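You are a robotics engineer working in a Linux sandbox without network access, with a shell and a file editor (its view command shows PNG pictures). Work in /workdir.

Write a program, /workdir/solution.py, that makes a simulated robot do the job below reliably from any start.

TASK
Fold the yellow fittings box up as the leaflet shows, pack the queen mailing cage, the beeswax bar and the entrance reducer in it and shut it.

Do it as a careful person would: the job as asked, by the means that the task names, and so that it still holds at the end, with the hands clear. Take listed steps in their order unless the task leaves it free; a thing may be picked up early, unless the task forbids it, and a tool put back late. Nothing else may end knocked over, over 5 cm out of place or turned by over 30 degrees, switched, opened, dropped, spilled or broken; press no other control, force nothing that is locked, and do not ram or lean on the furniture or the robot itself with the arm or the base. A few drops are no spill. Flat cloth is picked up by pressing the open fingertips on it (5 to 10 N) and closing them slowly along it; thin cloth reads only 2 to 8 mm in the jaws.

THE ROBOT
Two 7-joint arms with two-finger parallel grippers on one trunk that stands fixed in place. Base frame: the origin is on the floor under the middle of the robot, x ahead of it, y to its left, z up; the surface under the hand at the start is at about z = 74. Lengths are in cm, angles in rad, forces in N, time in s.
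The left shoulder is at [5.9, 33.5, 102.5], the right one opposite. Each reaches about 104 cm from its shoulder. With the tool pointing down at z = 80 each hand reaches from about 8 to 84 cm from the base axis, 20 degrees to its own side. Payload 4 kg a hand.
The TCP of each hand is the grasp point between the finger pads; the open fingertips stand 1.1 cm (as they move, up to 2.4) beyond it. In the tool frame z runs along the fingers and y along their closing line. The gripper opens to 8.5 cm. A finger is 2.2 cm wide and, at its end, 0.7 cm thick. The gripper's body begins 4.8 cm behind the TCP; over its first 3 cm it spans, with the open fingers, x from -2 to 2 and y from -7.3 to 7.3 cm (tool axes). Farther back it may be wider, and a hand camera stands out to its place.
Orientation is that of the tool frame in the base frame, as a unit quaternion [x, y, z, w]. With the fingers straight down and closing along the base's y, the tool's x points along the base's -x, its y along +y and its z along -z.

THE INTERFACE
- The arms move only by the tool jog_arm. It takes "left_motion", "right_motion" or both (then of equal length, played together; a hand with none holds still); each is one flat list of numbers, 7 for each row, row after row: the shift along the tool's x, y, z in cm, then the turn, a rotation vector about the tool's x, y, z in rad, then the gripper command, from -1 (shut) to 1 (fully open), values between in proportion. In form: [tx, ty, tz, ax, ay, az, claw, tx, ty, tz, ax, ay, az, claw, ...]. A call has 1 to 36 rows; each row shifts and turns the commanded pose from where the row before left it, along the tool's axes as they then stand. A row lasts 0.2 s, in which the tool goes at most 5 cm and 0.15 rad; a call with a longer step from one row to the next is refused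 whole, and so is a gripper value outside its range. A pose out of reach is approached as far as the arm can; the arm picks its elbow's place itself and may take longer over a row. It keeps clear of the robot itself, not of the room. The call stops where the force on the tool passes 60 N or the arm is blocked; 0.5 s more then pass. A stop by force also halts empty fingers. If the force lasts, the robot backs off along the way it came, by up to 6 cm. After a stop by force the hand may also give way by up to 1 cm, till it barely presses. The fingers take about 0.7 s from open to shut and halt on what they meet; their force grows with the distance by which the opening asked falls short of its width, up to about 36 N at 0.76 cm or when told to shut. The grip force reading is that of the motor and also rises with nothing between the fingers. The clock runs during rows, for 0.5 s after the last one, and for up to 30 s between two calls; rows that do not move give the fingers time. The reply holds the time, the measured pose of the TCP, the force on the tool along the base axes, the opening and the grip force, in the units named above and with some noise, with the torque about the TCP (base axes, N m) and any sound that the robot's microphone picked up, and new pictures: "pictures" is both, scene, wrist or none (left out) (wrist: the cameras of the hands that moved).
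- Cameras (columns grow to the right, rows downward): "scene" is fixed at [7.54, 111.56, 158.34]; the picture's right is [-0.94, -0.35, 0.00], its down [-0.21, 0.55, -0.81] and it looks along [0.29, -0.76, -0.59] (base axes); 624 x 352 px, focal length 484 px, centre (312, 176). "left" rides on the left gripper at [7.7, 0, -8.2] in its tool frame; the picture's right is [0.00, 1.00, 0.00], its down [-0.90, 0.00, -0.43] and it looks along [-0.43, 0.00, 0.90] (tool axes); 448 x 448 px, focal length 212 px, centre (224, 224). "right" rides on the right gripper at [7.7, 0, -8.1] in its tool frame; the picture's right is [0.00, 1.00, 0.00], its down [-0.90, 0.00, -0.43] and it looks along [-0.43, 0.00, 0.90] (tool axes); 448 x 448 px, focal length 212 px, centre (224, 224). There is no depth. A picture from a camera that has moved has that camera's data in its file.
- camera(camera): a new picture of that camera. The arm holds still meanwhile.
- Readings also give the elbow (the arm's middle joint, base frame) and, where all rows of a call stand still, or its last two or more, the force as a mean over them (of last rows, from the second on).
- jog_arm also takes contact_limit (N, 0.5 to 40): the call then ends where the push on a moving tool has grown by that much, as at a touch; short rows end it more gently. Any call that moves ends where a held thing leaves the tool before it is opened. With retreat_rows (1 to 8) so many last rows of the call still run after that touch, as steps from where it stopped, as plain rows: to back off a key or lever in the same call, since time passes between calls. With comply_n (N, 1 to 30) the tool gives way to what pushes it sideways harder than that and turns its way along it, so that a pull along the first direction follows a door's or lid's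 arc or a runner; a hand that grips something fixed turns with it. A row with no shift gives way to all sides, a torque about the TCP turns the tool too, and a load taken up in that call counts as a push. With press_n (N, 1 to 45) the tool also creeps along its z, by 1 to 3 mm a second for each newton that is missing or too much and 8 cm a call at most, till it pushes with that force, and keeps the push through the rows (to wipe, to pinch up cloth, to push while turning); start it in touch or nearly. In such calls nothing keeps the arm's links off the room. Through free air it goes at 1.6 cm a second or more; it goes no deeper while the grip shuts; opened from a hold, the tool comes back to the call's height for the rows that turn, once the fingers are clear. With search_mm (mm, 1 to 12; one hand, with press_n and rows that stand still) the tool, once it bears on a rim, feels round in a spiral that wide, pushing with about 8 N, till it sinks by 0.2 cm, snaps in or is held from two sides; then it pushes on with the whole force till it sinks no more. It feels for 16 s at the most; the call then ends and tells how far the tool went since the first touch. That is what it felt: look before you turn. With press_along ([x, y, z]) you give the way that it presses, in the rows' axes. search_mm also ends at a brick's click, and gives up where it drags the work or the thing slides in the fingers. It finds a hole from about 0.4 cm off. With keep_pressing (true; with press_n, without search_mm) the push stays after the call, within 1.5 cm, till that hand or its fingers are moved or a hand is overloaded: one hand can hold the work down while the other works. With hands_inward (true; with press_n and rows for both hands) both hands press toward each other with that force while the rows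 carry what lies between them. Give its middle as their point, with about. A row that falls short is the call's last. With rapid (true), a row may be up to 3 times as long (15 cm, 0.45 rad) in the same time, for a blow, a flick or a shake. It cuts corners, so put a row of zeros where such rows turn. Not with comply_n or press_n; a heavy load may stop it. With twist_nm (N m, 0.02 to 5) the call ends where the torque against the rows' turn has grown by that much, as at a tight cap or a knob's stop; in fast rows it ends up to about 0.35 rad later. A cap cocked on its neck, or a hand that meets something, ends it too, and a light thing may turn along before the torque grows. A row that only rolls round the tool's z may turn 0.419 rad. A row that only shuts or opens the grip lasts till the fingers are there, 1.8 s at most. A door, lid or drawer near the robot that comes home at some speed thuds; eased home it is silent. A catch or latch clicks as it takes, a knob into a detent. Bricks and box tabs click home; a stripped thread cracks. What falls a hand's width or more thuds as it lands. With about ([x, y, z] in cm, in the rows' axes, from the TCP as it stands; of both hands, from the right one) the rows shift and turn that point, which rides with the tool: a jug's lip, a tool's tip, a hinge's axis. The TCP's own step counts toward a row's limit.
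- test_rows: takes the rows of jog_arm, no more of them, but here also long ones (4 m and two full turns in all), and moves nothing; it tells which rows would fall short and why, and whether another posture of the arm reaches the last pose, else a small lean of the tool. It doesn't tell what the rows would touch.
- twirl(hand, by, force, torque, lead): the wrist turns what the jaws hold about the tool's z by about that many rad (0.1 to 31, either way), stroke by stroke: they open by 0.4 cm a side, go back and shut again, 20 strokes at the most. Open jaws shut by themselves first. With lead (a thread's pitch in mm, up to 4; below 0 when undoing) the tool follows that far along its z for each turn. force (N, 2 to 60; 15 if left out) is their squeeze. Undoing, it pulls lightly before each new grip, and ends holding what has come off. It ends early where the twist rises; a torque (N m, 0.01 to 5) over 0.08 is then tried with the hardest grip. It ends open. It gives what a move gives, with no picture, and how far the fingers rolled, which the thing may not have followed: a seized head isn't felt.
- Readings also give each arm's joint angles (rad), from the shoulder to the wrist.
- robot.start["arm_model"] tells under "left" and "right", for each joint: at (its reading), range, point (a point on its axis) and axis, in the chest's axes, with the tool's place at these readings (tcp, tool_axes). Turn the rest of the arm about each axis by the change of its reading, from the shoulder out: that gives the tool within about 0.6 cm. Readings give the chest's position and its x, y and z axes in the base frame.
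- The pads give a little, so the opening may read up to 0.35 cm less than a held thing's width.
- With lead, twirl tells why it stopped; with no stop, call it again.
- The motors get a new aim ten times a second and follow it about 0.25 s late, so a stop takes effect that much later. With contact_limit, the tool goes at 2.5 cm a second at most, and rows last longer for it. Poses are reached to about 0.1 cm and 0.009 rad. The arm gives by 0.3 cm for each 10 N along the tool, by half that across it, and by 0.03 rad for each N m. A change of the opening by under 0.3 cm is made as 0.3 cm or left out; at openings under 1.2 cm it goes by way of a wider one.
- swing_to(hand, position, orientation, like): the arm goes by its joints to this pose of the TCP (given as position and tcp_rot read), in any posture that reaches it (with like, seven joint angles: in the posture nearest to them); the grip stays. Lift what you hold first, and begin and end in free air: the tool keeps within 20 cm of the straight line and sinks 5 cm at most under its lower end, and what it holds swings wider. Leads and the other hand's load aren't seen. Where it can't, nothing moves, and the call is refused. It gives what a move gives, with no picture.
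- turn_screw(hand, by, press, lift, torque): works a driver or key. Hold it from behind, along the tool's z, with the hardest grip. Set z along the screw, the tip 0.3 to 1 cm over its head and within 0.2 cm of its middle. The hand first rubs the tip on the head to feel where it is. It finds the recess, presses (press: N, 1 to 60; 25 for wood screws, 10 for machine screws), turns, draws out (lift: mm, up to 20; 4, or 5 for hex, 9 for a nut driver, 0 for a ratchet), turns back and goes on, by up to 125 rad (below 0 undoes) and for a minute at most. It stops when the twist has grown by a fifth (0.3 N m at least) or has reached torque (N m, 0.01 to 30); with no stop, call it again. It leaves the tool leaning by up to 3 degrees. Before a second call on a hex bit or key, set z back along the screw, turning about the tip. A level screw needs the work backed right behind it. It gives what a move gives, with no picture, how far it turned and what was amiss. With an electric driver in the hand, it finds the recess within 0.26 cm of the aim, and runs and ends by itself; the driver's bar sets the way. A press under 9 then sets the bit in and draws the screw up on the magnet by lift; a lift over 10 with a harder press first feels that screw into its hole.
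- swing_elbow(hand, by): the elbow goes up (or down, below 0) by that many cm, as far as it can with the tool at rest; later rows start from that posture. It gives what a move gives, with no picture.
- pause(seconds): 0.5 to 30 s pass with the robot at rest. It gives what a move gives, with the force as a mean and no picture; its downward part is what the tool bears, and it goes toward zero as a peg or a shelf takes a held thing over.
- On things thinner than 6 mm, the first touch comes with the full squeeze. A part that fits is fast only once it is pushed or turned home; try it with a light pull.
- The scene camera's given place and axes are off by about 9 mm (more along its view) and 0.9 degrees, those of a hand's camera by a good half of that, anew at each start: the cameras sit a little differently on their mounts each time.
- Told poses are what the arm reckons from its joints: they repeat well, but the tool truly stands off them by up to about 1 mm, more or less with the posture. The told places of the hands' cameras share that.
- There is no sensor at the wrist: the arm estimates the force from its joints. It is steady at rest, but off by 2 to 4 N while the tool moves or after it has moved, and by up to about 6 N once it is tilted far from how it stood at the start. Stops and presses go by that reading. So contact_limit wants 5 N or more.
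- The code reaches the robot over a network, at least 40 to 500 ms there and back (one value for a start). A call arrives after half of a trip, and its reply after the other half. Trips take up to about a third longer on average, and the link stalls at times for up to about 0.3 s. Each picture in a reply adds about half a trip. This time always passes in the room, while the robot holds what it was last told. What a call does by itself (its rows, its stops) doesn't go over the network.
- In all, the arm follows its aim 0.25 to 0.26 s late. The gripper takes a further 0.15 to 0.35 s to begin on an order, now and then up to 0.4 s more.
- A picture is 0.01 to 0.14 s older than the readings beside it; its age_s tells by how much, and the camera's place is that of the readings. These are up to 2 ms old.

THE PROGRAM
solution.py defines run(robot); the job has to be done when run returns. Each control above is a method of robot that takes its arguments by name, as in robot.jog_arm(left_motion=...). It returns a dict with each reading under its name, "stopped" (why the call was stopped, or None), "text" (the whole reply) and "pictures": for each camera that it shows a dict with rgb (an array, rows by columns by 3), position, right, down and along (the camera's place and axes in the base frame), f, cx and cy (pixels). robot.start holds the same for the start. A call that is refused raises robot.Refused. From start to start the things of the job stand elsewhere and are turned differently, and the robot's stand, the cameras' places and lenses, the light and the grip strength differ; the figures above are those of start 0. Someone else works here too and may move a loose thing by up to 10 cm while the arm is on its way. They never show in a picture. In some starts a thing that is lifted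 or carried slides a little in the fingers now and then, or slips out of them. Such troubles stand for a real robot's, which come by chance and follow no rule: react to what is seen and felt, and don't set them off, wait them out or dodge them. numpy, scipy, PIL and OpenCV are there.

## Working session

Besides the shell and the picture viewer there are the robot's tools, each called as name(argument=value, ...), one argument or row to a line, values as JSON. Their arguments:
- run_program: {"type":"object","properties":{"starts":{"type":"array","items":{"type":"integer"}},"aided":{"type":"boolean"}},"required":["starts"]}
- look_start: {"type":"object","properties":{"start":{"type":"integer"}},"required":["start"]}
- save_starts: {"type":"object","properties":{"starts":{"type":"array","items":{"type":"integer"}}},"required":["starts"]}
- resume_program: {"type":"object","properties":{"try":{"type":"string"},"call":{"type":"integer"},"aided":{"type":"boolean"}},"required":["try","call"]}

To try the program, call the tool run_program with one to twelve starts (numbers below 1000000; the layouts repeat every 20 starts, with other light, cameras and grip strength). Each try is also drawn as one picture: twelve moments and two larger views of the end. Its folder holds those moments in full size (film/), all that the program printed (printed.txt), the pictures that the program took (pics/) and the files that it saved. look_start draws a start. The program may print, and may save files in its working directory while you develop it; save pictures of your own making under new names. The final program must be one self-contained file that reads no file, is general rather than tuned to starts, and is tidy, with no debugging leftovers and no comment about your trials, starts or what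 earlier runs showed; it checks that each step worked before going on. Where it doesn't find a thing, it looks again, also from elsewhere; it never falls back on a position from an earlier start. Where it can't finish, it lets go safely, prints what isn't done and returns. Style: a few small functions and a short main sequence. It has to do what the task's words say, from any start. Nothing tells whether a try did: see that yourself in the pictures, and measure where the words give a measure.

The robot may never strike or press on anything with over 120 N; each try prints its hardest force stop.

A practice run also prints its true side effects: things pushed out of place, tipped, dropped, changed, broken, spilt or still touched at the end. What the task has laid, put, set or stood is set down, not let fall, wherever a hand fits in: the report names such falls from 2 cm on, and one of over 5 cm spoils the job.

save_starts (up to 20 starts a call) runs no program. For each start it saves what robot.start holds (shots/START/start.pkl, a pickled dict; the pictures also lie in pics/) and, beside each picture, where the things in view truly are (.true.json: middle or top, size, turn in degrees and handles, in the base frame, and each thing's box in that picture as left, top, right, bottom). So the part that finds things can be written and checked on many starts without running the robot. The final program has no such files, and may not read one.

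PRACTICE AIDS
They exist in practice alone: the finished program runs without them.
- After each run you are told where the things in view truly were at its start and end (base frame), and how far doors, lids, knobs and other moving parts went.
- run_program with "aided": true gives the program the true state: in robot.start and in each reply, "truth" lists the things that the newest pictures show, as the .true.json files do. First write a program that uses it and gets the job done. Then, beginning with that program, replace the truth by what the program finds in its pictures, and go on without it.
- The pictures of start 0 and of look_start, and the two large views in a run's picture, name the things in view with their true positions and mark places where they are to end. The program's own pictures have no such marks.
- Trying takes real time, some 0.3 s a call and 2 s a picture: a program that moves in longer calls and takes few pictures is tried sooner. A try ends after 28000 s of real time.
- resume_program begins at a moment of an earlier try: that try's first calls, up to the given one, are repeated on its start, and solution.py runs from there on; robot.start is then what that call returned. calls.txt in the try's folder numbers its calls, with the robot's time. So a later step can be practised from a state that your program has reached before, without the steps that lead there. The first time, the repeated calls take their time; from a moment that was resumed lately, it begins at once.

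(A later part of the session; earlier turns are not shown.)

resume_program(
  try="056_start19",
  call=531,
  aided=true,
)

```text
start 19: the program ran to its end; ended at 1211 s after 58 calls; force stops 0; side effects: none; picture: runs/061_start19/film.png
truly, at the start (base frame, cm): yellow fittings box middle [43.4, 14.0, 74.1], turned -15.0 degrees; queen mailing cage middle [43.5, -12.7, 75.0], turned 53.0 degrees; yellow fittings box inside top [43.5, 14.2, 74.3], turned -15.0 degrees; beeswax bar middle [60.6, -10.8, 74.9], turned -135.0 degrees; entrance reducer middle [57.0, -19.0, 74.9], turned -9.0 degrees; yellow fittings box right side middle [54.1, 11.2, 74.1], turned to 0.0 degrees (shut 90.0, open 0.0); yellow fittings box right back ear middle [56.7, 20.9, 74.1], turned to 0.0 degrees (shut 90.0, open 0.0); yellow fittings box back wall middle [46.0, 23.8, 74.1], turned to -0.0 degrees (shut 90.0, open 0.0); yellow fittings box right front ear middle [51.5, 1.3, 74.1], turned to -0.0 degrees (shut 90.0, open 0.0); yellow fittings box front wall middle [40.9, 4.3, 74.1], turned to -0.0 degrees (shut 90.0, open 0.0); yellow fittings box right lid wing middle [58.2, 30.8, 74.1], turned to 0.0 degrees (shut 90.0, open 0.0); yellow fittings box wall top middle [40.2, 1.6, 74.1], turned to -0.0 degrees (shut 90.0, open 0.0); yellow fittings box lid middle [48.4, 33.0, 74.1], turned to 0.0 degrees (shut 90.0, open 0.0); yellow fittings box left side middle [32.7, 16.8, 74.1], turned to 0.0 degrees (shut 90.0, open 0.0); yellow fittings box inner wall middle [39.5, -1.0, 74.1], turned to 0.0 degrees (shut 90.0, open 0.0); yellow fittings box left back ear middle [35.3, 26.5, 74.1], turned to 0.0 degrees (shut 90.0, open 0.0)
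truly, at the end (base frame, cm): yellow fittings box inside top [44.2, 20.4, 74.3], turned -5.0 degrees; yellow fittings box wall top middle [43.6, 12.9, 78.9], turned to 93.4 degrees (shut 90.0, open 0.0); yellow fittings box front wall middle [43.6, 12.6, 76.6], turned to 89.4 degrees (shut 90.0, open 0.0); yellow fittings box inner wall middle [43.6, 13.3, 76.5], turned to 85.7 degrees (shut 90.0, open 0.0); yellow fittings box lid flap middle [43.7, 13.8, 76.3], turned to 84.5 degrees (shut 90.0, open 0.0); yellow fittings box lid middle [44.3, 21.0, 78.6], turned to 95.1 degrees (shut 90.0, open 0.0); yellow fittings box back wall middle [44.9, 28.0, 76.6], turned to 87.5 degrees (shut 90.0, open 0.0); yellow fittings box right side middle [52.9, 19.5, 76.6], turned to 89.7 degrees (shut 90.0, open 0.0); yellow fittings box right lid wing middle [52.5, 20.0, 76.8], turned to 87.8 degrees (shut 90.0, open 0.0); yellow fittings box left lid wing middle [36.0, 21.5, 76.8], turned to 87.8 degrees (shut 90.0, open 0.0); yellow fittings box left side middle [35.6, 21.0, 76.6], turned to 89.7 degrees (shut 90.0, open 0.0); fittings box leaflet middle [82.5, 17.6, 87.3], turned -100.0 degrees; slotted separator middle [54.0, 78.5, 78.7], turned -90.0 degrees; follower board middle [59.0, 78.5, 81.7], turned -90.0 degrees; board rack middle [56.5, 78.5, 76.1], turned -90.0 degrees
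truly, parts that move: yellow fittings box right side turns from 90 (shut) to 0 (open) degrees: 0 at the start, 0 to 159.8 on the way, 89.7 at the end; yellow fittings box right back ear turns from 90 (shut) to 0 (open) degrees: 0 at the start, -73.7 to 91.6 on the way, 89.3 at the end; yellow fittings box back wall turns from 90 (shut) to 0 (open) degrees: -0 at the start, -1.3 to 90.5 on the way, 87.5 at the end; yellow fittings box right front ear turns from 90 (shut) to 0 (open) degrees: -0 at the start, -73.7 to 105.8 on the way, 89.6 at the end; yellow fittings box front wall turns from 90 (shut) to 0 (open) degrees: -0 at the start, -0.1 to 92.5 on the way, 89.4 at the end; yellow fittings box right lid wing turns from 90 (shut) to 0 (open) degrees: 0 at the start, 0 to 108.9 on the way, 87.8 at the end; yellow fittings box wall top turns from 90 (shut) to 0 (open) degrees: -0 at the start, -0 to 94.7 on the way, 93.4 at the end; yellow fittings box lid turns from 90 (shut) to 0 (open) degrees: 0 at the start, -0.5 to 95.1 on the way, 95.1 at the end
```

```bash
cd /workdir; cut -c1-190 runs/061_start19/log.txt | sed 's/  */ /g'
```

```text
 1 rise r tip [-0.1 0.17 11.03] F [-0. -1. 0.] w 2.79 [-0.05 0. ] FLA=51 BW=27
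 2 travel r tip [-3.16 -7.89 11.72] F [-0. -2. 0.] w 1.52 [-0.05 -0.01] FLA=51 FW=90 LID=7 NW=90
 3 travel r tip [-3.13 -7.97 10.47] F [ 0. -2. -1.] w 1.52 [-0.05 -0.01] FLA=51 FW=90 LID=7 NW=90
 6 shut_lid r tip [-3.18 -7.9 5.45] F [-1. -1. -1.] w 1.52 [-0.1 -0.16] FLA=51 FW=90 LID=7 NW=90
 7 touch r tip [-3.19 -7.92 4.52] F [-0. -2. 1.] w 1.52 touch [-0.08 -0.14] FLA=51 FW=90 LID=7 NW=90
 8 press r tip [-3.16 -7.8 4.38] F [-4. -6. 15.] w 1.64 [-0.08 -0.14] FLA=51 FW=90 LID=7 NW=90
 11 travel l tip [ 3.02 28.12 22.88] F [2. 2. 0.] w 0.00 [-0.04 -0.11] FLA=51 BW=27 FW=90 LID=7
 13 travel l tip [ 3.01 28.1 6.44] F [1. 2. 2.] w 0.00 [-0.05 -0.11] FLA=51 LID=7 FW=89 NW=90
 14 shut_lid l tip [ 3.17 2.78 11.04] F [2. 5. 2.] w 0.00 [-0. -0.11] LID=39 FW=89 FLA=51 BW=90 NW=90
 15 shut_lid l tip [ 3.15 -0.66 13.82] F [2. 5. 0.] w 8.48 [-0. -0.11] FLA=50 LID=44 FW=89 NW=90 BW=90
 16 shut_lid l tip [ 3.17 -2.81 11.1 ] F [2. 2. 1.] w 8.48 [-0. -0.11] FLA=50 LID=56 FW=89 NW=90 BW=90
 17 shut_lid l tip [ 3.18 -2.83 11.11] F [1. 3. 0.] w 8.48 [-0. -0.11] FLA=50 LID=56 FW=89 NW=90 BW=90
 18 shut_lid l tip [ 3.37 -4.18 8.48] F [-5. 7. 27.] w 8.68 [ 0.02 -0.11] FLA=46 LID=74 FW=89 NW=90 BW=85
 19 shut_lid l tip [ 3.37 -4.41 8.48] F [-7. 7. 34.] w 8.61 [ 0.04 -0.11] FLA=46 LID=74 FW=89 NW=90 BW=85
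 20 shut_lid r tip [ -3.22 -10.64 5.95] F [ 0. -3. -2.] w 1.52 touch [-0.05 0.69] FLA=38 LID=83 FW=89 NW=89 BW=88
 21 shut_lid r tip [ -3.13 -13.65 9.9 ] F [-1. -2. -0.] w 1.52 [-0.07 0.69] FLA=39 LID=83 FW=89 NW=89 BW=88
 22 shut_lid l tip [ 3.3 -4.34 5.8 ] F [1. 3. 8.] w 8.61 [-0.05 0.69] FLA=26 LID=87 FW=89 NW=89 BW=90
 23 rise l tip [ 3.32 -4.36 21.66] F [-0. 2. -1.] w 8.44 [-0.01 0.51] FLA=40 FW=89 LID=48 NW=89 BW=50
 24 rise r tip [ -3.11 -13.63 11.03] F [-1. -2. 0.] w 1.52 [-0.01 0.51] FLA=40 FW=89 LID=48 NW=89 BW=50
 25 travel l tip [ 2.07 20.98 21.94] F [1. 1. 0.] w 8.44 [-0.01 0.51] FLA=40 LID=48 FW=89 NW=89 BW=50
 26 rise r tip [ -3.22 -13.69 22.06] F [-0. -1. 0.] w 1.52 [-0.02 0.52] FLA=40 LID=48 FW=89 NW=89 BW=50
 27 travel r tip [ 5.85 -14.03 21.9 ] F [-1. -1. 2.] w 8.52 [-0.01 0.5 ] FLA=40 LID=48 FW=89 NW=89 BW=50
 wide search [43.92 23.47 -2.4 ] q 0.23
 29 look3 [43.83 20.76 -2.45] moved [ 0.01 0.77 -1.78] err [ 0.02 0.27 -0.09] q 0.44
0 shut the lid: BW=26,LID=9/7(2 q0.63) BW=47/50,LID=51/48(3 q0.67) => False
 30 travel r tip [-3.11 -7.84 11.73] F [-0. -2. 0.] w 1.56 [ 0. -0.06] FLA=40 LID=48 NW=89 FW=89
 31 travel r tip [-3.12 -7.84 10.45] F [-0. -1. -1.] w 1.56 [ 0. -0.06] FLA=40 LID=48 NW=89 FW=89
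 34 shut_lid r tip [-3.16 -7.96 5.46] F [ 0. -1. -0.] w 1.56 [-0.05 -0.04] FLA=40 LID=48 NW=89 FW=89 BW=50
 35 touch r tip [-3.18 -7.9 4.43] F [-1. -3. 0.] w 1.56 touch [-0.07 -0.06] FLA=40 LID=48 NW=89 FW=89 BW=50
 36 press r tip [-3.14 -7.76 4.34] F [-4. -6. 15.] w 1.68 [-0.03 -0.02] FLA=40 LID=48 FW=89 NW=89 BW=50
 39 travel l tip [ 2.94 13.55 22.81] F [2. 4. 0.] w 0.00 [-0.02 -0. ] FLA=40 LID=48 FW=89 NW=89 BW=50
 41 travel l tip [ 3.03 13.57 6.45] F [2. 4. 0.] w 0.00 [-0.02 0.01] LID=48 BW=50 FW=89 NW=89 FLA=40
 42 shut_lid l tip [ 3.58 3.89 11.97] F [ 4. 23. 26.] w 0.00 [ 0.34 -0.35] LID=60 FW=90 FLA=40 BW=66 NW=90
 43 shut_lid l tip [ 2.97 -0.65 13.77] F [2. 4. 0.] w 8.36 [ 0.55 -0.62] FLA=40 LID=59 FW=88 NW=88
 44 shut_lid l tip [ 3.05 -3.05 10.29] F [-0. 2. -0.] w 8.40 [ 0.55 -0.57] FLA=52 LID=66 FW=88 NW=88
 45 shut_lid l tip [ 3.13 -2.25 9.75] F [ 1. -3. 1.] w 6.28 [ 0.43 -0.25] FLA=102 LID=67 FW=88 NW=88 BW=83
 46 shut_lid l tip [ 3.09 -3.28 6.06] F [-0. -3. 0.] w 6.28 [ 0.42 -0.19] FLA=107 LID=84 FW=88 NW=88
 47 shut_lid l tip [ 3.05 -3.77 6.63] F [1. 1. 1.] w 7.47 [ 0.42 -0.19] FLA=93 LID=83 FW=88 NW=88
 48 shut_lid r tip [ -3.12 -13.62 8.93] F [-0. -1. -0.] w 1.56 [ 0.33 -0.29] FLA=92 LID=84 FW=88 NW=88 BW=86
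 49 shut_lid l tip [ 3.08 -3.9 5.24] F [1. 2. 4.] w 7.47 [ 0.35 -0.29] LID=95 FLA=84 FW=88 BW=88 NW=88
 50 rise l tip [ 2.99 -3.83 22.02] F [ 1. 1. -3.] w 7.44 [ 0.35 -0.29] FLA=84 LID=95 NW=88 FW=88 BW=88
 51 rise r tip [ -3.17 -13.6 10.98] F [ 0. -2. -0.] w 1.56 [ 0.36 -0.3 ] FLA=84 LID=95 NW=88 FW=88 BW=88
 52 travel l tip [ 1.98 20.93 21.91] F [ 1. -0. -2.] w 8.52 [ 0.36 -0.3 ] LID=95 NW=88 FW=88 BW=88
 54 travel l tip [ 1.97 21.03 21.99] F [ 1. 1. -1.] w 8.52 [ 0.36 -0.3 ] LID=95 NW=88 FW=88 BW=88
 55 rise r tip [ -3.09 -13.62 22. ] F [ 0. -1. -1.] w 1.56 [ 0.36 -0.3 ] FLA=84 BW=88 LID=95 NW=88 FW=88
 56 travel r tip [ 5.84 -13.99 21.88] F [ 0. -1. 0.] w 8.48 [ 0.36 -0.3 ] FLA=84 LID=95 BW=88 FW=88 NW=88
29 shut the lid: BW=48/50,LID=50/48(5 q0.62) BW=87/88,LID=95/95(6 q0.94) NW=84/88(6 q0.94) FW=68/88(6 q0.94)
DONE
t 1211 rms [0.05 0.16 0.16]
```

```bash
cd /workdir; dev/mk3; df -h /workdir | tail -1; du -sh runs | tail -1
```

```text
/dev/vda        252G  5.0G   77G   7% /
3.5G	runs
```

run_program(
  starts=[205,207,208,210,212,216,223,237,254,269],
  aided=true,
)

```text
start 205: the program ran to its end; ended at 1274 s after 625 calls; force stops 0; side effects: none; picture: runs/062_start205/film.png
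truly, at the start (base frame, cm): yellow fittings box middle [41.2, 17.0, 74.1], turned -27.0 degrees; queen mailing cage middle [58.0, -14.8, 75.0], turned -135.0 degrees; yellow fittings box inside top [41.3, 17.1, 74.3], turned -27.0 degrees; beeswax bar middle [31.7, -6.7, 74.9], turned -86.0 degrees; entrance reducer middle [46.2, -20.6, 74.9], turned -101.0 degrees; fittings box leaflet middle [70.2, 17.3, 87.3], turned -103.0 degrees; yellow fittings box right back ear middle [55.6, 20.9, 74.1], turned to 0.0 degrees (shut 90.0, open 0.0); yellow fittings box right side middle [51.1, 11.9, 74.1], turned to 0.0 degrees (shut 90.0, open 0.0); yellow fittings box back wall middle [45.8, 25.9, 74.1], turned to -0.0 degrees (shut 90.0, open 0.0); yellow fittings box right lid wing middle [59.2, 30.2, 74.1], turned to 0.0 degrees (shut 90.0, open 0.0); yellow fittings box lid middle [50.1, 34.5, 74.1], turned to 0.0 degrees (shut 90.0, open 0.0); yellow fittings box right front ear middle [46.4, 2.8, 74.1], turned to -0.0 degrees (shut 90.0, open 0.0); yellow fittings box front wall middle [36.6, 8.0, 74.1], turned to -0.0 degrees (shut 90.0, open 0.0); yellow fittings box left back ear middle [35.9, 30.9, 74.1], turned to 0.0 degrees (shut 90.0, open 0.0); yellow fittings box left side middle [31.3, 22.0, 74.1], turned to 0.0 degrees (shut 90.0, open 0.0); yellow fittings box wall top middle [35.4, 5.5, 74.1], turned to -0.0 degrees (shut 90.0, open 0.0)
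truly, at the end (base frame, cm): yellow fittings box inside top [40.0, 20.3, 74.3], turned 0.0 degrees; yellow fittings box wall top middle [40.0, 12.7, 79.0], turned to 84.7 degrees (shut 90.0, open 0.0); yellow fittings box front wall middle [40.0, 12.4, 76.6], turned to 89.4 degrees (shut 90.0, open 0.0); yellow fittings box inner wall middle [40.0, 13.1, 76.6], turned to 94.4 degrees (shut 90.0, open 0.0); yellow fittings box lid flap middle [40.0, 13.6, 76.4], turned to 85.0 degrees (shut 90.0, open 0.0); yellow fittings box lid middle [40.0, 20.8, 78.7], turned to 94.7 degrees (shut 90.0, open 0.0); yellow fittings box back wall middle [40.0, 27.9, 76.6], turned to 87.5 degrees (shut 90.0, open 0.0); yellow fittings box right side middle [48.7, 20.0, 76.6], turned to 89.6 degrees (shut 90.0, open 0.0); yellow fittings box right lid wing middle [48.3, 20.5, 76.8], turned to 88.4 degrees (shut 90.0, open 0.0); yellow fittings box left lid wing middle [31.8, 20.6, 76.8], turned to 88.4 degrees (shut 90.0, open 0.0); yellow fittings box left side middle [31.3, 20.1, 76.6], turned to 89.6 degrees (shut 90.0, open 0.0); fittings box leaflet middle [70.2, 17.3, 87.3], turned -103.0 degrees; follower board middle [49.0, 78.5, 81.7], turned -90.0 degrees; slotted separator middle [44.0, 78.5, 78.7], turned -90.0 degrees; wedge middle [31.7, 79.0, 79.1], turned -90.0 degrees; board rack middle [46.5, 78.5, 76.1], turned -90.0 degrees
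truly, parts that move: yellow fittings box right back ear turns from 90 (shut) to 0 (open) degrees: 0 at the start, -74.9 to 90.1 on the way, 89.5 at the end; yellow fittings box right side turns from 90 (shut) to 0 (open) degrees: 0 at the start, 0 to 160.1 on the way, 89.6 at the end; yellow fittings box back wall turns from 90 (shut) to 0 (open) degrees: -0 at the start, -1.9 to 90.5 on the way, 87.5 at the end; yellow fittings box right lid wing turns from 90 (shut) to 0 (open) degrees: 0 at the start, 0 to 109.3 on the way, 88.4 at the end; yellow fittings box lid turns from 90 (shut) to 0 (open) degrees: 0 at the start, -0.5 to 94.7 on the way, 94.7 at the end; yellow fittings box right front ear turns from 90 (shut) to 0 (open) degrees: -0 at the start, -75 to 106.8 on the way, 89.6 at the end; yellow fittings box front wall turns from 90 (shut) to 0 (open) degrees: -0 at the start, -0.1 to 92.5 on the way, 89.4 at the end; yellow fittings box left back ear turns from 90 (shut) to 0 (open) degrees: 0 at the start, -72.6 to 89.5 on the way, 89.5 at the end
clear_away: the thing is not between the fingers

start 207: the program ran to its end; ended at 1205 s after 576 calls; force stops 0; side effects: none; picture: runs/062_start207/film.png
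truly, at the start (base frame, cm): yellow fittings box middle [53.1, 13.3, 74.2], turned -5.0 degrees; queen mailing cage middle [64.1, -7.8, 75.0], turned 73.0 degrees; yellow fittings box inside top [53.1, 13.5, 74.3], turned -5.0 degrees; beeswax bar middle [47.5, -11.0, 74.9], turned 61.0 degrees; entrance reducer middle [56.1, -5.9, 75.2], turned 105.0 degrees; yellow fittings box back wall middle [53.9, 23.3, 74.1], turned to 0.0 degrees (shut 90.0, open 0.0); yellow fittings box left back ear middle [42.9, 24.2, 74.1], turned to 0.0 degrees (shut 90.0, open 0.0); yellow fittings box left side middle [42.0, 14.3, 74.2], turned to 0.0 degrees (shut 90.0, open 0.0); yellow fittings box lid middle [54.8, 32.9, 74.2], turned to 0.0 degrees (shut 90.0, open 0.0); yellow fittings box left lid wing middle [44.8, 34.0, 74.2], turned to 0.0 degrees (shut 90.0, open 0.0); yellow fittings box right back ear middle [64.9, 22.3, 74.2], turned to 0.0 degrees (shut 90.0, open 0.0); yellow fittings box right side middle [64.1, 12.3, 74.2], turned to 0.0 degrees (shut 90.0, open 0.0); yellow fittings box inner wall middle [51.7, -2.2, 74.1], turned to -0.0 degrees (shut 90.0, open 0.0); fittings box leaflet middle [77.3, 25.0, 87.3], turned -87.0 degrees; yellow fittings box front wall middle [52.2, 3.3, 74.2], turned to -0.0 degrees (shut 90.0, open 0.0); yellow fittings box right lid wing middle [64.8, 32.3, 74.2], turned to 0.0 degrees (shut 90.0, open 0.0)
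truly, at the end (base frame, cm): yellow fittings box inside top [43.7, 20.1, 74.3], turned 0.0 degrees; yellow fittings box wall top middle [43.6, 12.6, 79.0], turned to 84.5 degrees (shut 90.0, open 0.0); yellow fittings box front wall middle [43.6, 12.3, 76.6], turned to 89.4 degrees (shut 90.0, open 0.0); yellow fittings box inner wall middle [43.6, 13.0, 76.7], turned to 94.6 degrees (shut 90.0, open 0.0); yellow fittings box lid flap middle [43.6, 13.4, 76.6], turned to 85.7 degrees (shut 90.0, open 0.0); yellow fittings box lid middle [43.7, 20.7, 78.8], turned to 94.0 degrees (shut 90.0, open 0.0); yellow fittings box back wall middle [43.7, 27.7, 76.6], turned to 87.4 degrees (shut 90.0, open 0.0); yellow fittings box right side middle [52.3, 19.9, 76.6], turned to 89.4 degrees (shut 90.0, open 0.0); yellow fittings box left lid wing middle [35.4, 20.5, 76.9], turned to 88.7 degrees (shut 90.0, open 0.0); yellow fittings box left side middle [35.0, 20.0, 76.6], turned to 89.4 degrees (shut 90.0, open 0.0); fittings box leaflet middle [77.3, 25.0, 87.3], turned -87.0 degrees
truly, parts that move: yellow fittings box back wall turns from 90 (shut) to 0 (open) degrees: 0 at the start, -1.5 to 90.5 on the way, 87.4 at the end; yellow fittings box left back ear turns from 90 (shut) to 0 (open) degrees: 0 at the start, -73.7 to 89.5 on the way, 89.5 at the end; yellow fittings box left side turns from 90 (shut) to 0 (open) degrees: 0 at the start, 0 to 159.6 on the way, 89.4 at the end; yellow fittings box lid turns from 90 (shut) to 0 (open) degrees: 0 at the start, -0.5 to 94 on the way, 94 at the end; yellow fittings box left lid wing turns from 90 (shut) to 0 (open) degrees: 0 at the start, 0 to 112.3 on the way, 88.7 at the end; yellow fittings box right back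 ear turns from 90 (shut) to 0 (open) degrees: 0 at the start, -71.2 to 90.1 on the way, 89.4 at the end; yellow fittings box right side turns from 90 (shut) to 0 (open) degrees: 0 at the start, 0 to 159.2 on the way, 89.4 at the end; yellow fittings box inner wall turns from 90 (shut) to 0 (open) degrees: -0 at the start, -0.2 to 119.2 on the way, 94.6 at the end

start 208: the program ran to its end; ended at 1296 s after 559 calls; force stops 0; side effects: none; picture: runs/062_start208/film.png
truly, at the start (base frame, cm): yellow fittings box middle [42.4, 7.5, 74.1], turned 27.0 degrees; queen mailing cage middle [48.3, -14.5, 75.0], turned -174.0 degrees; yellow fittings box inside top [42.3, 7.7, 74.3], turned 27.0 degrees; beeswax bar middle [34.0, -30.7, 74.9], turned -173.0 degrees; entrance reducer middle [49.4, -23.6, 74.9], turned 65.0 degrees; yellow fittings box back wall middle [37.8, 16.5, 74.1], turned to -0.0 degrees (shut 90.0, open 0.0); yellow fittings box right side middle [52.2, 12.5, 74.1], turned to 0.0 degrees (shut 90.0, open 0.0); yellow fittings box right back ear middle [47.7, 21.4, 74.1], turned to 0.0 degrees (shut 90.0, open 0.0); yellow fittings box front wall middle [46.9, -1.5, 74.1], turned to -0.0 degrees (shut 90.0, open 0.0); yellow fittings box left side middle [32.5, 2.5, 74.1], turned to 0.0 degrees (shut 90.0, open 0.0); yellow fittings box lid middle [33.5, 25.0, 74.1], turned to -0.0 degrees (shut 90.0, open 0.0); yellow fittings box right front ear middle [56.9, 3.4, 74.1], turned to -0.0 degrees (shut 90.0, open 0.0); yellow fittings box left back ear middle [28.0, 11.4, 74.1], turned to 0.0 degrees (shut 90.0, open 0.0); yellow fittings box right lid wing middle [42.3, 29.8, 74.1], turned to 0.0 degrees (shut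 90.0, open 0.0); yellow fittings box wall top middle [48.2, -3.9, 74.1], turned to -0.0 degrees (shut 90.0, open 0.0); yellow fittings box inner wall middle [49.4, -6.3, 74.1], turned to 0.0 degrees (shut 90.0, open 0.0)
truly, at the end (base frame, cm): yellow fittings box inside top [44.2, 15.1, 74.3], turned 0.0 degrees; yellow fittings box wall top middle [44.2, 7.6, 79.0], turned to 86.2 degrees (shut 90.0, open 0.0); yellow fittings box front wall middle [44.2, 7.3, 76.6], turned to 89.4 degrees (shut 90.0, open 0.0); yellow fittings box inner wall middle [44.2, 8.0, 76.6], turned to 92.9 degrees (shut 90.0, open 0.0); yellow fittings box lid flap middle [44.2, 8.4, 76.7], turned to 86.0 degrees (shut 90.0, open 0.0); yellow fittings box lid middle [44.2, 15.7, 78.8], turned to 93.7 degrees (shut 90.0, open 0.0); yellow fittings box back wall middle [44.2, 22.7, 76.6], turned to 87.4 degrees (shut 90.0, open 0.0); yellow fittings box right lid wing middle [52.4, 15.4, 77.0], turned to 88.2 degrees (shut 90.0, open 0.0); yellow fittings box right side middle [52.9, 14.9, 76.6], turned to 89.4 degrees (shut 90.0, open 0.0); yellow fittings box left lid wing middle [35.9, 15.4, 77.0], turned to 88.4 degrees (shut 90.0, open 0.0); yellow fittings box left side middle [35.5, 15.0, 76.6], turned to 89.4 degrees (shut 90.0, open 0.0); fittings box leaflet middle [74.3, 22.2, 87.3], turned -92.0 degrees; slotted separator middle [49.0, 73.5, 78.7], turned -90.0 degrees; follower board middle [54.0, 73.5, 81.7], turned -90.0 degrees; board rack middle [51.5, 73.5, 76.1], turned -90.0 degrees
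truly, parts that move: yellow fittings box back wall turns from 90 (shut) to 0 (open) degrees: -0 at the start, -1.8 to 90.5 on the way, 87.4 at the end; yellow fittings box right side turns from 90 (shut) to 0 (open) degrees: 0 at the start, 0 to 159.7 on the way, 89.4 at the end; yellow fittings box right back ear turns from 90 (shut) to 0 (open) degrees: 0 at the start, -73.9 to 90 on the way, 89.4 at the end; yellow fittings box front wall turns from 90 (shut) to 0 (open) degrees: -0 at the start, -0.1 to 91.9 on the way, 89.4 at the end; yellow fittings box left side turns from 90 (shut) to 0 (open) degrees: 0 at the start, 0 to 159.5 on the way, 89.4 at the end; yellow fittings box lid turns from 90 (shut) to 0 (open) degrees: -0 at the start, -0.7 to 93.7 on the way, 93.7 at the end; yellow fittings box right front ear turns from 90 (shut) to 0 (open) degrees: -0 at the start, -74 to 102.2 on the way, 89.6 at the end; yellow fittings box left back ear turns from 90 (shut) to 0 (open) degrees: 0 at the start, -73.6 to 89.5 on the way, 89.5 at the end

start 210: the program ran to its end; ended at 1314 s after 556 calls; force stops 0; side effects: none; picture: runs/062_start210/film.png
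truly, at the start (base frame, cm): yellow fittings box middle [53.2, 2.5, 74.1], turned -2.0 degrees; queen mailing cage middle [50.1, -25.2, 75.0], turned -111.0 degrees; yellow fittings box inside top [53.2, 2.7, 74.3], turned -2.0 degrees; beeswax bar middle [34.5, -13.0, 74.9], turned -53.0 degrees; entrance reducer middle [60.3, -26.1, 74.9], turned -124.0 degrees; yellow fittings box left side middle [42.2, 2.9, 74.1], turned to 0.0 degrees (shut 90.0, open 0.0); yellow fittings box left back ear middle [42.5, 12.9, 74.1], turned to 0.0 degrees (shut 90.0, open 0.0); yellow fittings box back wall middle [53.6, 12.6, 74.1], turned to -0.0 degrees (shut 90.0, open 0.0); yellow fittings box left front ear middle [41.8, -7.3, 74.1], turned to -0.0 degrees (shut 90.0, open 0.0); yellow fittings box front wall middle [52.9, -7.6, 74.1], turned to -0.0 degrees (shut 90.0, open 0.0); yellow fittings box left lid wing middle [43.9, 22.8, 74.1], turned to 0.0 degrees (shut 90.0, open 0.0); yellow fittings box lid middle [53.9, 22.1, 74.1], turned to 0.0 degrees (shut 90.0, open 0.0); yellow fittings box wall top middle [52.8, -10.3, 74.1], turned to -0.0 degrees (shut 90.0, open 0.0); yellow fittings box right side middle [64.3, 2.1, 74.1], turned to 0.0 degrees (shut 90.0, open 0.0); yellow fittings box inner wall middle [52.7, -13.0, 74.1], turned to 0.0 degrees (shut 90.0, open 0.0); yellow fittings box right back ear middle [64.6, 12.1, 74.1], turned to 0.0 degrees (shut 90.0, open 0.0)
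truly, at the end (base frame, cm): yellow fittings box inside top [43.7, 15.1, 74.3], turned 0.0 degrees; yellow fittings box wall top middle [43.7, 7.6, 79.0], turned to 86.1 degrees (shut 90.0, open 0.0); yellow fittings box front wall middle [43.7, 7.3, 76.6], turned to 89.4 degrees (shut 90.0, open 0.0); yellow fittings box inner wall middle [43.7, 8.0, 76.6], turned to 93.0 degrees (shut 90.0, open 0.0); yellow fittings box lid flap middle [43.7, 8.4, 76.7], turned to 85.9 degrees (shut 90.0, open 0.0); yellow fittings box lid middle [43.7, 15.7, 78.8], turned to 93.8 degrees (shut 90.0, open 0.0); yellow fittings box back wall middle [43.8, 22.7, 76.6], turned to 87.4 degrees (shut 90.0, open 0.0); yellow fittings box right lid wing middle [52.0, 15.3, 77.0], turned to 88.2 degrees (shut 90.0, open 0.0); yellow fittings box right side middle [52.4, 14.9, 76.6], turned to 89.4 degrees (shut 90.0, open 0.0); yellow fittings box left lid wing middle [35.4, 15.4, 77.0], turned to 88.0 degrees (shut 90.0, open 0.0); yellow fittings box left side middle [35.0, 15.0, 76.6], turned to 89.5 degrees (shut 90.0, open 0.0); fittings box leaflet middle [77.1, 6.5, 87.3], turned -88.0 degrees; slotted separator middle [49.0, 73.5, 78.7], turned -90.0 degrees; follower board middle [54.0, 73.5, 81.7], turned -90.0 degrees; board rack middle [51.5, 73.5, 76.1], turned -90.0 degrees
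truly, parts that move: yellow fittings box left side turns from 90 (shut) to 0 (open) degrees: 0 at the start, 0 to 159.6 on the way, 89.5 at the end; yellow fittings box left back ear turns from 90 (shut) to 0 (open) degrees: 0 at the start, -73.6 to 89.4 on the way, 89.4 at the end; yellow fittings box back wall turns from 90 (shut) to 0 (open) degrees: -0 at the start, -1.8 to 90.5 on the way, 87.4 at the end; yellow fittings box left front ear turns from 90 (shut) to 0 (open) degrees: -0 at the start, -73.7 to 103.2 on the way, 89.6 at the end; yellow fittings box front wall turns from 90 (shut) to 0 (open) degrees: -0 at the start, -0 to 91.7 on the way, 89.4 at the end; yellow fittings box left lid wing turns from 90 (shut) to 0 (open) degrees: 0 at the start, 0 to 110.1 on the way, 88 at the end; yellow fittings box lid turns from 90 (shut) to 0 (open) degrees: 0 at the start, -0.4 to 93.8 on the way, 93.8 at the end; yellow fittings box wall top turns from 90 (shut) to 0 (open) degrees: -0 at the start, -0 to 95 on the way, 86.1 at the end
pack: the thing is no longer where it was

start 212: the program ran to its end; ended at 1307 s after 625 calls; force stops 0; side effects: none; picture: runs/062_start212/film.png
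truly, at the start (base frame, cm): yellow fittings box middle [37.6, 18.3, 74.1], turned 23.0 degrees; queen mailing cage middle [27.5, -2.7, 75.0], turned -174.0 degrees; yellow fittings box inside top [37.5, 18.5, 74.3], turned 23.0 degrees; beeswax bar middle [44.5, -7.2, 74.9], turned 97.0 degrees; entrance reducer middle [55.9, 1.3, 74.9], turned -113.0 degrees; fittings box leaflet middle [68.3, 35.0, 87.3], turned -74.0 degrees; yellow fittings box right back ear middle [43.9, 31.8, 74.1], turned to 0.0 degrees (shut 90.0, open 0.0); yellow fittings box right lid wing middle [39.2, 40.6, 74.1], turned to 0.0 degrees (shut 90.0, open 0.0); yellow fittings box inner wall middle [43.6, 4.0, 74.1], turned to 0.0 degrees (shut 90.0, open 0.0); yellow fittings box wall top middle [42.5, 6.5, 74.1], turned to -0.0 degrees (shut 90.0, open 0.0); yellow fittings box right side middle [47.8, 22.6, 74.1], turned to 0.0 degrees (shut 90.0, open 0.0); yellow fittings box front wall middle [41.5, 9.0, 74.1], turned to -0.0 degrees (shut 90.0, open 0.0); yellow fittings box right front ear middle [51.7, 13.1, 74.1], turned to -0.0 degrees (shut 90.0, open 0.0); yellow fittings box back wall middle [33.7, 27.6, 74.1], turned to -0.0 degrees (shut 90.0, open 0.0); yellow fittings box lid middle [30.0, 36.4, 74.1], turned to 0.0 degrees (shut 90.0, open 0.0); yellow fittings box left front ear middle [31.4, 4.6, 74.1], turned to -0.0 degrees (shut 90.0, open 0.0)
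truly, at the end (base frame, cm): yellow fittings box inside top [36.9, 20.1, 74.3], turned -1.0 degrees; yellow fittings box wall top middle [36.8, 12.6, 79.0], turned to 80.8 degrees (shut 90.0, open 0.0); yellow fittings box front wall middle [36.8, 12.3, 76.6], turned to 89.5 degrees (shut 90.0, open 0.0); yellow fittings box inner wall middle [36.8, 13.0, 76.7], turned to 98.3 degrees (shut 90.0, open 0.0); yellow fittings box lid flap middle [36.8, 13.4, 76.8], turned to 86.4 degrees (shut 90.0, open 0.0); yellow fittings box lid middle [36.9, 20.7, 78.9], turned to 93.3 degrees (shut 90.0, open 0.0); yellow fittings box back wall middle [37.0, 27.7, 76.6], turned to 87.4 degrees (shut 90.0, open 0.0); yellow fittings box right lid wing middle [45.2, 20.3, 77.0], turned to 88.7 degrees (shut 90.0, open 0.0); yellow fittings box right side middle [45.6, 19.9, 76.6], turned to 89.3 degrees (shut 90.0, open 0.0); yellow fittings box left lid wing middle [28.7, 20.5, 77.0], turned to 88.6 degrees (shut 90.0, open 0.0); yellow fittings box left side middle [28.2, 20.0, 76.6], turned to 89.3 degrees (shut 90.0, open 0.0); fittings box leaflet middle [68.3, 35.0, 87.3], turned -74.0 degrees
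truly, parts that move: yellow fittings box right back ear turns from 90 (shut) to 0 (open) degrees: 0 at the start, -73.6 to 90.1 on the way, 89.6 at the end; yellow fittings box right lid wing turns from 90 (shut) to 0 (open) degrees: 0 at the start, 0 to 112.3 on the way, 88.7 at the end; yellow fittings box inner wall turns from 90 (shut) to 0 (open) degrees: 0 at the start, -0.4 to 120.5 on the way, 98.3 at the end; yellow fittings box wall top turns from 90 (shut) to 0 (open) degrees: -0 at the start, -0 to 89.2 on the way, 80.8 at the end; yellow fittings box right side turns from 90 (shut) to 0 (open) degrees: 0 at the start, 0 to 159.8 on the way, 89.3 at the end; yellow fittings box front wall turns from 90 (shut) to 0 (open) degrees: -0 at the start, -0.1 to 92.6 on the way, 89.5 at the end; yellow fittings box right front ear turns from 90 (shut) to 0 (open) degrees: -0 at the start, -73.7 to 107.4 on the way, 89.6 at the end; yellow fittings box back wall turns from 90 (shut) to 0 (open) degrees: -0 at the start, -1.2 to 90.5 on the way, 87.4 at the end

start 216: the program ran to its end; ended at 1365 s after 589 calls; force stops 0; side effects: none; picture: runs/062_start216/film.png
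truly, at the start (base frame, cm): yellow fittings box middle [35.7, 20.1, 74.1], turned 7.0 degrees; queen mailing cage middle [56.1, -3.7, 75.0], turned -153.0 degrees; yellow fittings box inside top [35.7, 20.3, 74.3], turned 7.0 degrees; beeswax bar middle [36.9, -4.1, 74.9], turned 31.0 degrees; entrance reducer middle [44.8, -19.3, 74.9], turned -11.0 degrees; fittings box leaflet middle [67.1, 27.4, 87.3], turned -88.0 degrees; yellow fittings box right back ear middle [45.5, 31.4, 74.1], turned to 0.0 degrees (shut 90.0, open 0.0); yellow fittings box right side middle [46.7, 21.5, 74.1], turned to 0.0 degrees (shut 90.0, open 0.0); yellow fittings box back wall middle [34.5, 30.1, 74.1], turned to -0.0 degrees (shut 90.0, open 0.0); yellow fittings box right lid wing middle [43.2, 41.1, 74.1], turned to 0.0 degrees (shut 90.0, open 0.0); yellow fittings box right front ear middle [48.0, 11.3, 74.1], turned to -0.0 degrees (shut 90.0, open 0.0); yellow fittings box lid middle [33.3, 39.6, 74.1], turned to 0.0 degrees (shut 90.0, open 0.0); yellow fittings box front wall middle [37.0, 10.1, 74.1], turned to -0.0 degrees (shut 90.0, open 0.0); yellow fittings box wall top middle [37.3, 7.4, 74.1], turned to -0.0 degrees (shut 90.0, open 0.0); yellow fittings box left back ear middle [23.5, 28.7, 74.1], turned to 0.0 degrees (shut 90.0, open 0.0); yellow fittings box inner wall middle [37.6, 4.7, 74.1], turned to 0.0 degrees (shut 90.0, open 0.0)
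truly, at the end (base frame, cm): yellow fittings box inside top [36.9, 20.2, 74.3], turned 0.0 degrees; yellow fittings box wall top middle [36.9, 12.7, 79.0], turned to 85.3 degrees (shut 90.0, open 0.0); yellow fittings box front wall middle [36.9, 12.3, 76.6], turned to 89.4 degrees (shut 90.0, open 0.0); yellow fittings box inner wall middle [36.9, 13.1, 76.6], turned to 93.8 degrees (shut 90.0, open 0.0); yellow fittings box lid flap middle [36.9, 13.5, 76.5], turned to 85.3 degrees (shut 90.0, open 0.0); yellow fittings box lid middle [36.9, 20.7, 78.7], turned to 94.4 degrees (shut 90.0, open 0.0); yellow fittings box back wall middle [36.9, 27.8, 76.6], turned to 87.5 degrees (shut 90.0, open 0.0); yellow fittings box right lid wing middle [45.2, 20.5, 76.9], turned to 88.3 degrees (shut 90.0, open 0.0); yellow fittings box right side middle [45.6, 20.0, 76.6], turned to 89.5 degrees (shut 90.0, open 0.0); yellow fittings box left lid wing middle [28.7, 20.5, 76.9], turned to 88.4 degrees (shut 90.0, open 0.0); yellow fittings box left side middle [28.3, 20.1, 76.6], turned to 89.5 degrees (shut 90.0, open 0.0); fittings box leaflet middle [67.1, 27.4, 87.3], turned -88.0 degrees
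truly, parts that move: yellow fittings box right back ear turns from 90 (shut) to 0 (open) degrees: 0 at the start, -73.7 to 90.1 on the way, 89.4 at the end; yellow fittings box right side turns from 90 (shut) to 0 (open) degrees: 0 at the start, 0 to 159.6 on the way, 89.5 at the end; yellow fittings box back wall turns from 90 (shut) to 0 (open) degrees: -0 at the start, -1.5 to 90.5 on the way, 87.5 at the end; yellow fittings box right lid wing turns from 90 (shut) to 0 (open) degrees: 0 at the start, 0 to 109.5 on the way, 88.3 at the end; yellow fittings box right front ear turns from 90 (shut) to 0 (open) degrees: -0 at the start, -73.7 to 105.7 on the way, 89.6 at the end; yellow fittings box lid turns from 90 (shut) to 0 (open) degrees: 0 at the start, -0.6 to 94.4 on the way, 94.4 at the end; yellow fittings box front wall turns from 90 (shut) to 0 (open) degrees: -0 at the start, -0.1 to 92.4 on the way, 89.4 at the end; yellow fittings box wall top turns from 90 (shut) to 0 (open) degrees: -0 at the start, -0 to 94.1 on the way, 85.3 at the end

start 223: the program ran to its end; ended at 1309 s after 654 calls; force stops 0; side effects: none; picture: runs/062_start223/film.png
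truly, at the start (base frame, cm): yellow fittings box middle [58.8, 3.2, 74.2], turned 1.0 degrees; queen mailing cage middle [43.7, -24.8, 75.0], turned -91.0 degrees; yellow fittings box inside top [58.8, 3.4, 74.3], turned 1.0 degrees; beeswax bar middle [51.6, -24.8, 74.9], turned 68.0 degrees; entrance reducer middle [63.5, -13.3, 75.2], turned -106.0 degrees; yellow fittings box left back ear middle [47.5, 13.1, 74.2], turned to 0.0 degrees (shut 90.0, open 0.0); yellow fittings box back wall middle [58.6, 13.3, 74.1], turned to -0.0 degrees (shut 90.0, open 0.0); yellow fittings box left lid wing middle [48.4, 23.0, 74.1], turned to 0.0 degrees (shut 90.0, open 0.0); yellow fittings box lid middle [58.4, 22.8, 74.1], turned to 0.0 degrees (shut 90.0, open 0.0); yellow fittings box left side middle [47.7, 3.0, 74.2], turned to -0.0 degrees (shut 90.0, open 0.0); yellow fittings box right back ear middle [69.6, 13.4, 74.2], turned to 0.0 degrees (shut 90.0, open 0.0); yellow fittings box lid flap middle [58.3, 31.9, 74.1], turned to 0.0 degrees (shut 90.0, open 0.0); yellow fittings box right lid wing middle [68.5, 23.3, 74.1], turned to 0.0 degrees (shut 90.0, open 0.0); yellow fittings box right side middle [69.8, 3.4, 74.2], turned to 0.0 degrees (shut 90.0, open 0.0); yellow fittings box left front ear middle [47.9, -7.2, 74.2], turned to -0.0 degrees (shut 90.0, open 0.0); yellow fittings box inner wall middle [59.0, -12.3, 74.1], turned to 0.0 degrees (shut 90.0, open 0.0)
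truly, at the end (base frame, cm): yellow fittings box inside top [44.1, 15.2, 74.3], turned 0.0 degrees; yellow fittings box wall top middle [44.1, 7.7, 79.0], turned to 86.0 degrees (shut 90.0, open 0.0); yellow fittings box front wall middle [44.1, 7.3, 76.6], turned to 89.4 degrees (shut 90.0, open 0.0); yellow fittings box inner wall middle [44.1, 8.0, 76.6], turned to 93.1 degrees (shut 90.0, open 0.0); yellow fittings box lid flap middle [44.1, 8.5, 76.4], turned to 84.9 degrees (shut 90.0, open 0.0); yellow fittings box lid middle [44.1, 15.7, 78.7], turned to 94.7 degrees (shut 90.0, open 0.0); yellow fittings box back wall middle [44.1, 22.8, 76.6], turned to 87.5 degrees (shut 90.0, open 0.0); yellow fittings box right side middle [52.7, 15.0, 76.6], turned to 89.6 degrees (shut 90.0, open 0.0); yellow fittings box right lid wing middle [52.3, 15.5, 76.8], turned to 88.3 degrees (shut 90.0, open 0.0); yellow fittings box left lid wing middle [35.8, 15.5, 76.8], turned to 88.0 degrees (shut 90.0, open 0.0); yellow fittings box left side middle [35.4, 15.0, 76.6], turned to 89.6 degrees (shut 90.0, open 0.0); fittings box leaflet middle [83.1, 20.6, 87.3], turned -94.0 degrees; slotted separator middle [54.0, 73.5, 78.7], turned -90.0 degrees; follower board middle [59.0, 73.5, 81.7], turned -90.0 degrees; board rack middle [56.5, 73.5, 76.1], turned -90.0 degrees
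truly, parts that move: yellow fittings box left back ear turns from 90 (shut) to 0 (open) degrees: 0 at the start, -74.5 to 89.4 on the way, 89.4 at the end; yellow fittings box back wall turns from 90 (shut) to 0 (open) degrees: -0 at the start, -1.7 to 90.5 on the way, 87.5 at the end; yellow fittings box left lid wing turns from 90 (shut) to 0 (open) degrees: 0 at the start, 0 to 109.2 on the way, 88 at the end; yellow fittings box lid turns from 90 (shut) to 0 (open) degrees: 0 at the start, -0.6 to 94.7 on the way, 94.7 at the end; yellow fittings box left side turns from 90 (shut) to 0 (open) degrees: -0 at the start, -0 to 159.8 on the way, 89.6 at the end; yellow fittings box right back ear turns from 90 (shut) to 0 (open) degrees: 0 at the start, -71.4 to 90.1 on the way, 89.5 at the end; yellow fittings box lid flap turns from 90 (shut) to 0 (open) degrees: 0 at the start, 0 to 104.6 on the way, 84.9 at the end; yellow fittings box right lid wing turns from 90 (shut) to 0 (open) degrees: 0 at the start, 0 to 111 on the way, 88.3 at the end
clear_away: stopped in row 14 (right hand): the held thing left the tool; the commanded pose is now the measured one
pack: stopped in row 6 (right hand): the held thing left the tool; the commanded pose is now the measured one
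pack: stopped in row 4 (right hand): the held thing left the tool; the commanded pose is now the measured one

start 237: the program ran to its end; ended at 1397 s after 568 calls; force stops 0; side effects: none; picture: runs/062_start237/film.png
truly, at the start (base frame, cm): yellow fittings box middle [57.3, 8.9, 74.1], turned -15.0 degrees; queen mailing cage middle [38.3, -14.6, 75.0], turned -157.0 degrees; yellow fittings box inside top [57.4, 9.0, 74.3], turned -15.0 degrees; beeswax bar middle [53.1, -20.6, 74.9], turned 161.0 degrees; entrance reducer middle [65.3, -29.7, 74.9], turned -176.0 degrees; yellow fittings box left back ear middle [49.2, 21.3, 74.1], turned to 0.0 degrees (shut 90.0, open 0.0); yellow fittings box left side middle [46.6, 11.6, 74.1], turned to 0.0 degrees (shut 90.0, open 0.0); yellow fittings box back wall middle [59.9, 18.6, 74.1], turned to -0.0 degrees (shut 90.0, open 0.0); yellow fittings box left lid wing middle [52.6, 30.7, 74.1], turned to 0.0 degrees (shut 90.0, open 0.0); yellow fittings box lid middle [62.3, 27.8, 74.1], turned to 0.0 degrees (shut 90.0, open 0.0); yellow fittings box left front ear middle [44.0, 1.7, 74.1], turned to -0.0 degrees (shut 90.0, open 0.0); yellow fittings box right back ear middle [70.5, 15.8, 74.1], turned to 0.0 degrees (shut 90.0, open 0.0); yellow fittings box front wall middle [54.8, -0.9, 74.1], turned to -0.0 degrees (shut 90.0, open 0.0); yellow fittings box right side middle [68.0, 6.1, 74.1], turned to 0.0 degrees (shut 90.0, open 0.0); yellow fittings box right lid wing middle [72.1, 25.6, 74.1], turned to 0.0 degrees (shut 90.0, open 0.0); yellow fittings box wall top middle [54.1, -3.5, 74.1], turned to -0.0 degrees (shut 90.0, open 0.0)
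truly, at the end (base frame, cm): yellow fittings box inside top [44.3, 16.1, 74.3], turned 0.0 degrees; yellow fittings box wall top middle [44.2, 8.6, 79.0], turned to 85.5 degrees (shut 90.0, open 0.0); yellow fittings box front wall middle [44.2, 8.3, 76.6], turned to 89.4 degrees (shut 90.0, open 0.0); yellow fittings box inner wall middle [44.2, 9.0, 76.6], turned to 93.6 degrees (shut 90.0, open 0.0); yellow fittings box lid flap middle [44.2, 9.5, 76.8], turned to 86.3 degrees (shut 90.0, open 0.0); yellow fittings box lid middle [44.3, 16.7, 78.9], turned to 93.4 degrees (shut 90.0, open 0.0); yellow fittings box back wall middle [44.3, 23.7, 76.6], turned to 87.4 degrees (shut 90.0, open 0.0); yellow fittings box right lid wing middle [52.5, 16.4, 77.0], turned to 88.1 degrees (shut 90.0, open 0.0); yellow fittings box right side middle [52.9, 16.0, 76.6], turned to 89.3 degrees (shut 90.0, open 0.0); yellow fittings box left lid wing middle [36.0, 16.4, 77.0], turned to 88.4 degrees (shut 90.0, open 0.0); yellow fittings box left side middle [35.6, 16.0, 76.6], turned to 89.3 degrees (shut 90.0, open 0.0); fittings box leaflet middle [83.0, 18.9, 87.3], turned -101.0 degrees; slotted separator middle [54.0, 73.5, 78.7], turned -90.0 degrees; follower board middle [59.0, 73.5, 81.7], turned -90.0 degrees; board rack middle [56.5, 73.5, 76.1], turned -90.0 degrees
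truly, parts that move: yellow fittings box left back ear turns from 90 (shut) to 0 (open) degrees: 0 at the start, -73.4 to 89.4 on the way, 89.4 at the end; yellow fittings box left side turns from 90 (shut) to 0 (open) degrees: 0 at the start, 0 to 159.6 on the way, 89.3 at the end; yellow fittings box back wall turns from 90 (shut) to 0 (open) degrees: -0 at the start, -1.8 to 90.5 on the way, 87.4 at the end; yellow fittings box left lid wing turns from 90 (shut) to 0 (open) degrees: 0 at the start, 0 to 110.4 on the way, 88.4 at the end; yellow fittings box lid turns from 90 (shut) to 0 (open) degrees: 0 at the start, -0.9 to 93.4 on the way, 93.4 at the end; yellow fittings box left front ear turns from 90 (shut) to 0 (open) degrees: -0 at the start, -73.4 to 101.9 on the way, 89.6 at the end; yellow fittings box right back ear turns from 90 (shut) to 0 (open) degrees: 0 at the start, -74.2 to 90 on the way, 89.4 at the end; yellow fittings box front wall turns from 90 (shut) to 0 (open) degrees: -0 at the start, -0.1 to 91.5 on the way, 89.4 at the end

start 254: the program ran to its end; ended at 1284 s after 575 calls; force stops 0; side effects: none; picture: runs/062_start254/film.png
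truly, at the start (base frame, cm): yellow fittings box middle [42.9, 17.8, 74.1], turned -26.0 degrees; queen mailing cage middle [46.0, -13.7, 75.0], turned 101.0 degrees; yellow fittings box inside top [42.9, 17.9, 74.3], turned -26.0 degrees; beeswax bar middle [63.9, -2.9, 74.9], turned 176.0 degrees; entrance reducer middle [43.9, -1.2, 75.2], turned 69.0 degrees; yellow fittings box right front ear middle [48.3, 3.7, 74.1], turned to -0.0 degrees (shut 90.0, open 0.0); yellow fittings box back wall middle [47.3, 26.8, 74.1], turned to -0.0 degrees (shut 90.0, open 0.0); yellow fittings box inner wall middle [36.1, 3.8, 74.1], turned to -0.0 degrees (shut 90.0, open 0.0); yellow fittings box wall top middle [37.3, 6.2, 74.1], turned to -0.0 degrees (shut 90.0, open 0.0); yellow fittings box right back ear middle [57.2, 21.9, 74.1], turned to 0.0 degrees (shut 90.0, open 0.0); yellow fittings box lid middle [51.5, 35.4, 74.1], turned to 0.0 degrees (shut 90.0, open 0.0); yellow fittings box front wall middle [38.5, 8.7, 74.1], turned to -0.0 degrees (shut 90.0, open 0.0); yellow fittings box right side middle [52.8, 12.9, 74.1], turned to 0.0 degrees (shut 90.0, open 0.0); yellow fittings box left back ear middle [37.3, 31.6, 74.1], turned to 0.0 degrees (shut 90.0, open 0.0); yellow fittings box right lid wing middle [60.6, 31.3, 74.1], turned to 0.0 degrees (shut 90.0, open 0.0); yellow fittings box left side middle [32.9, 22.6, 74.1], turned to -0.0 degrees (shut 90.0, open 0.0)
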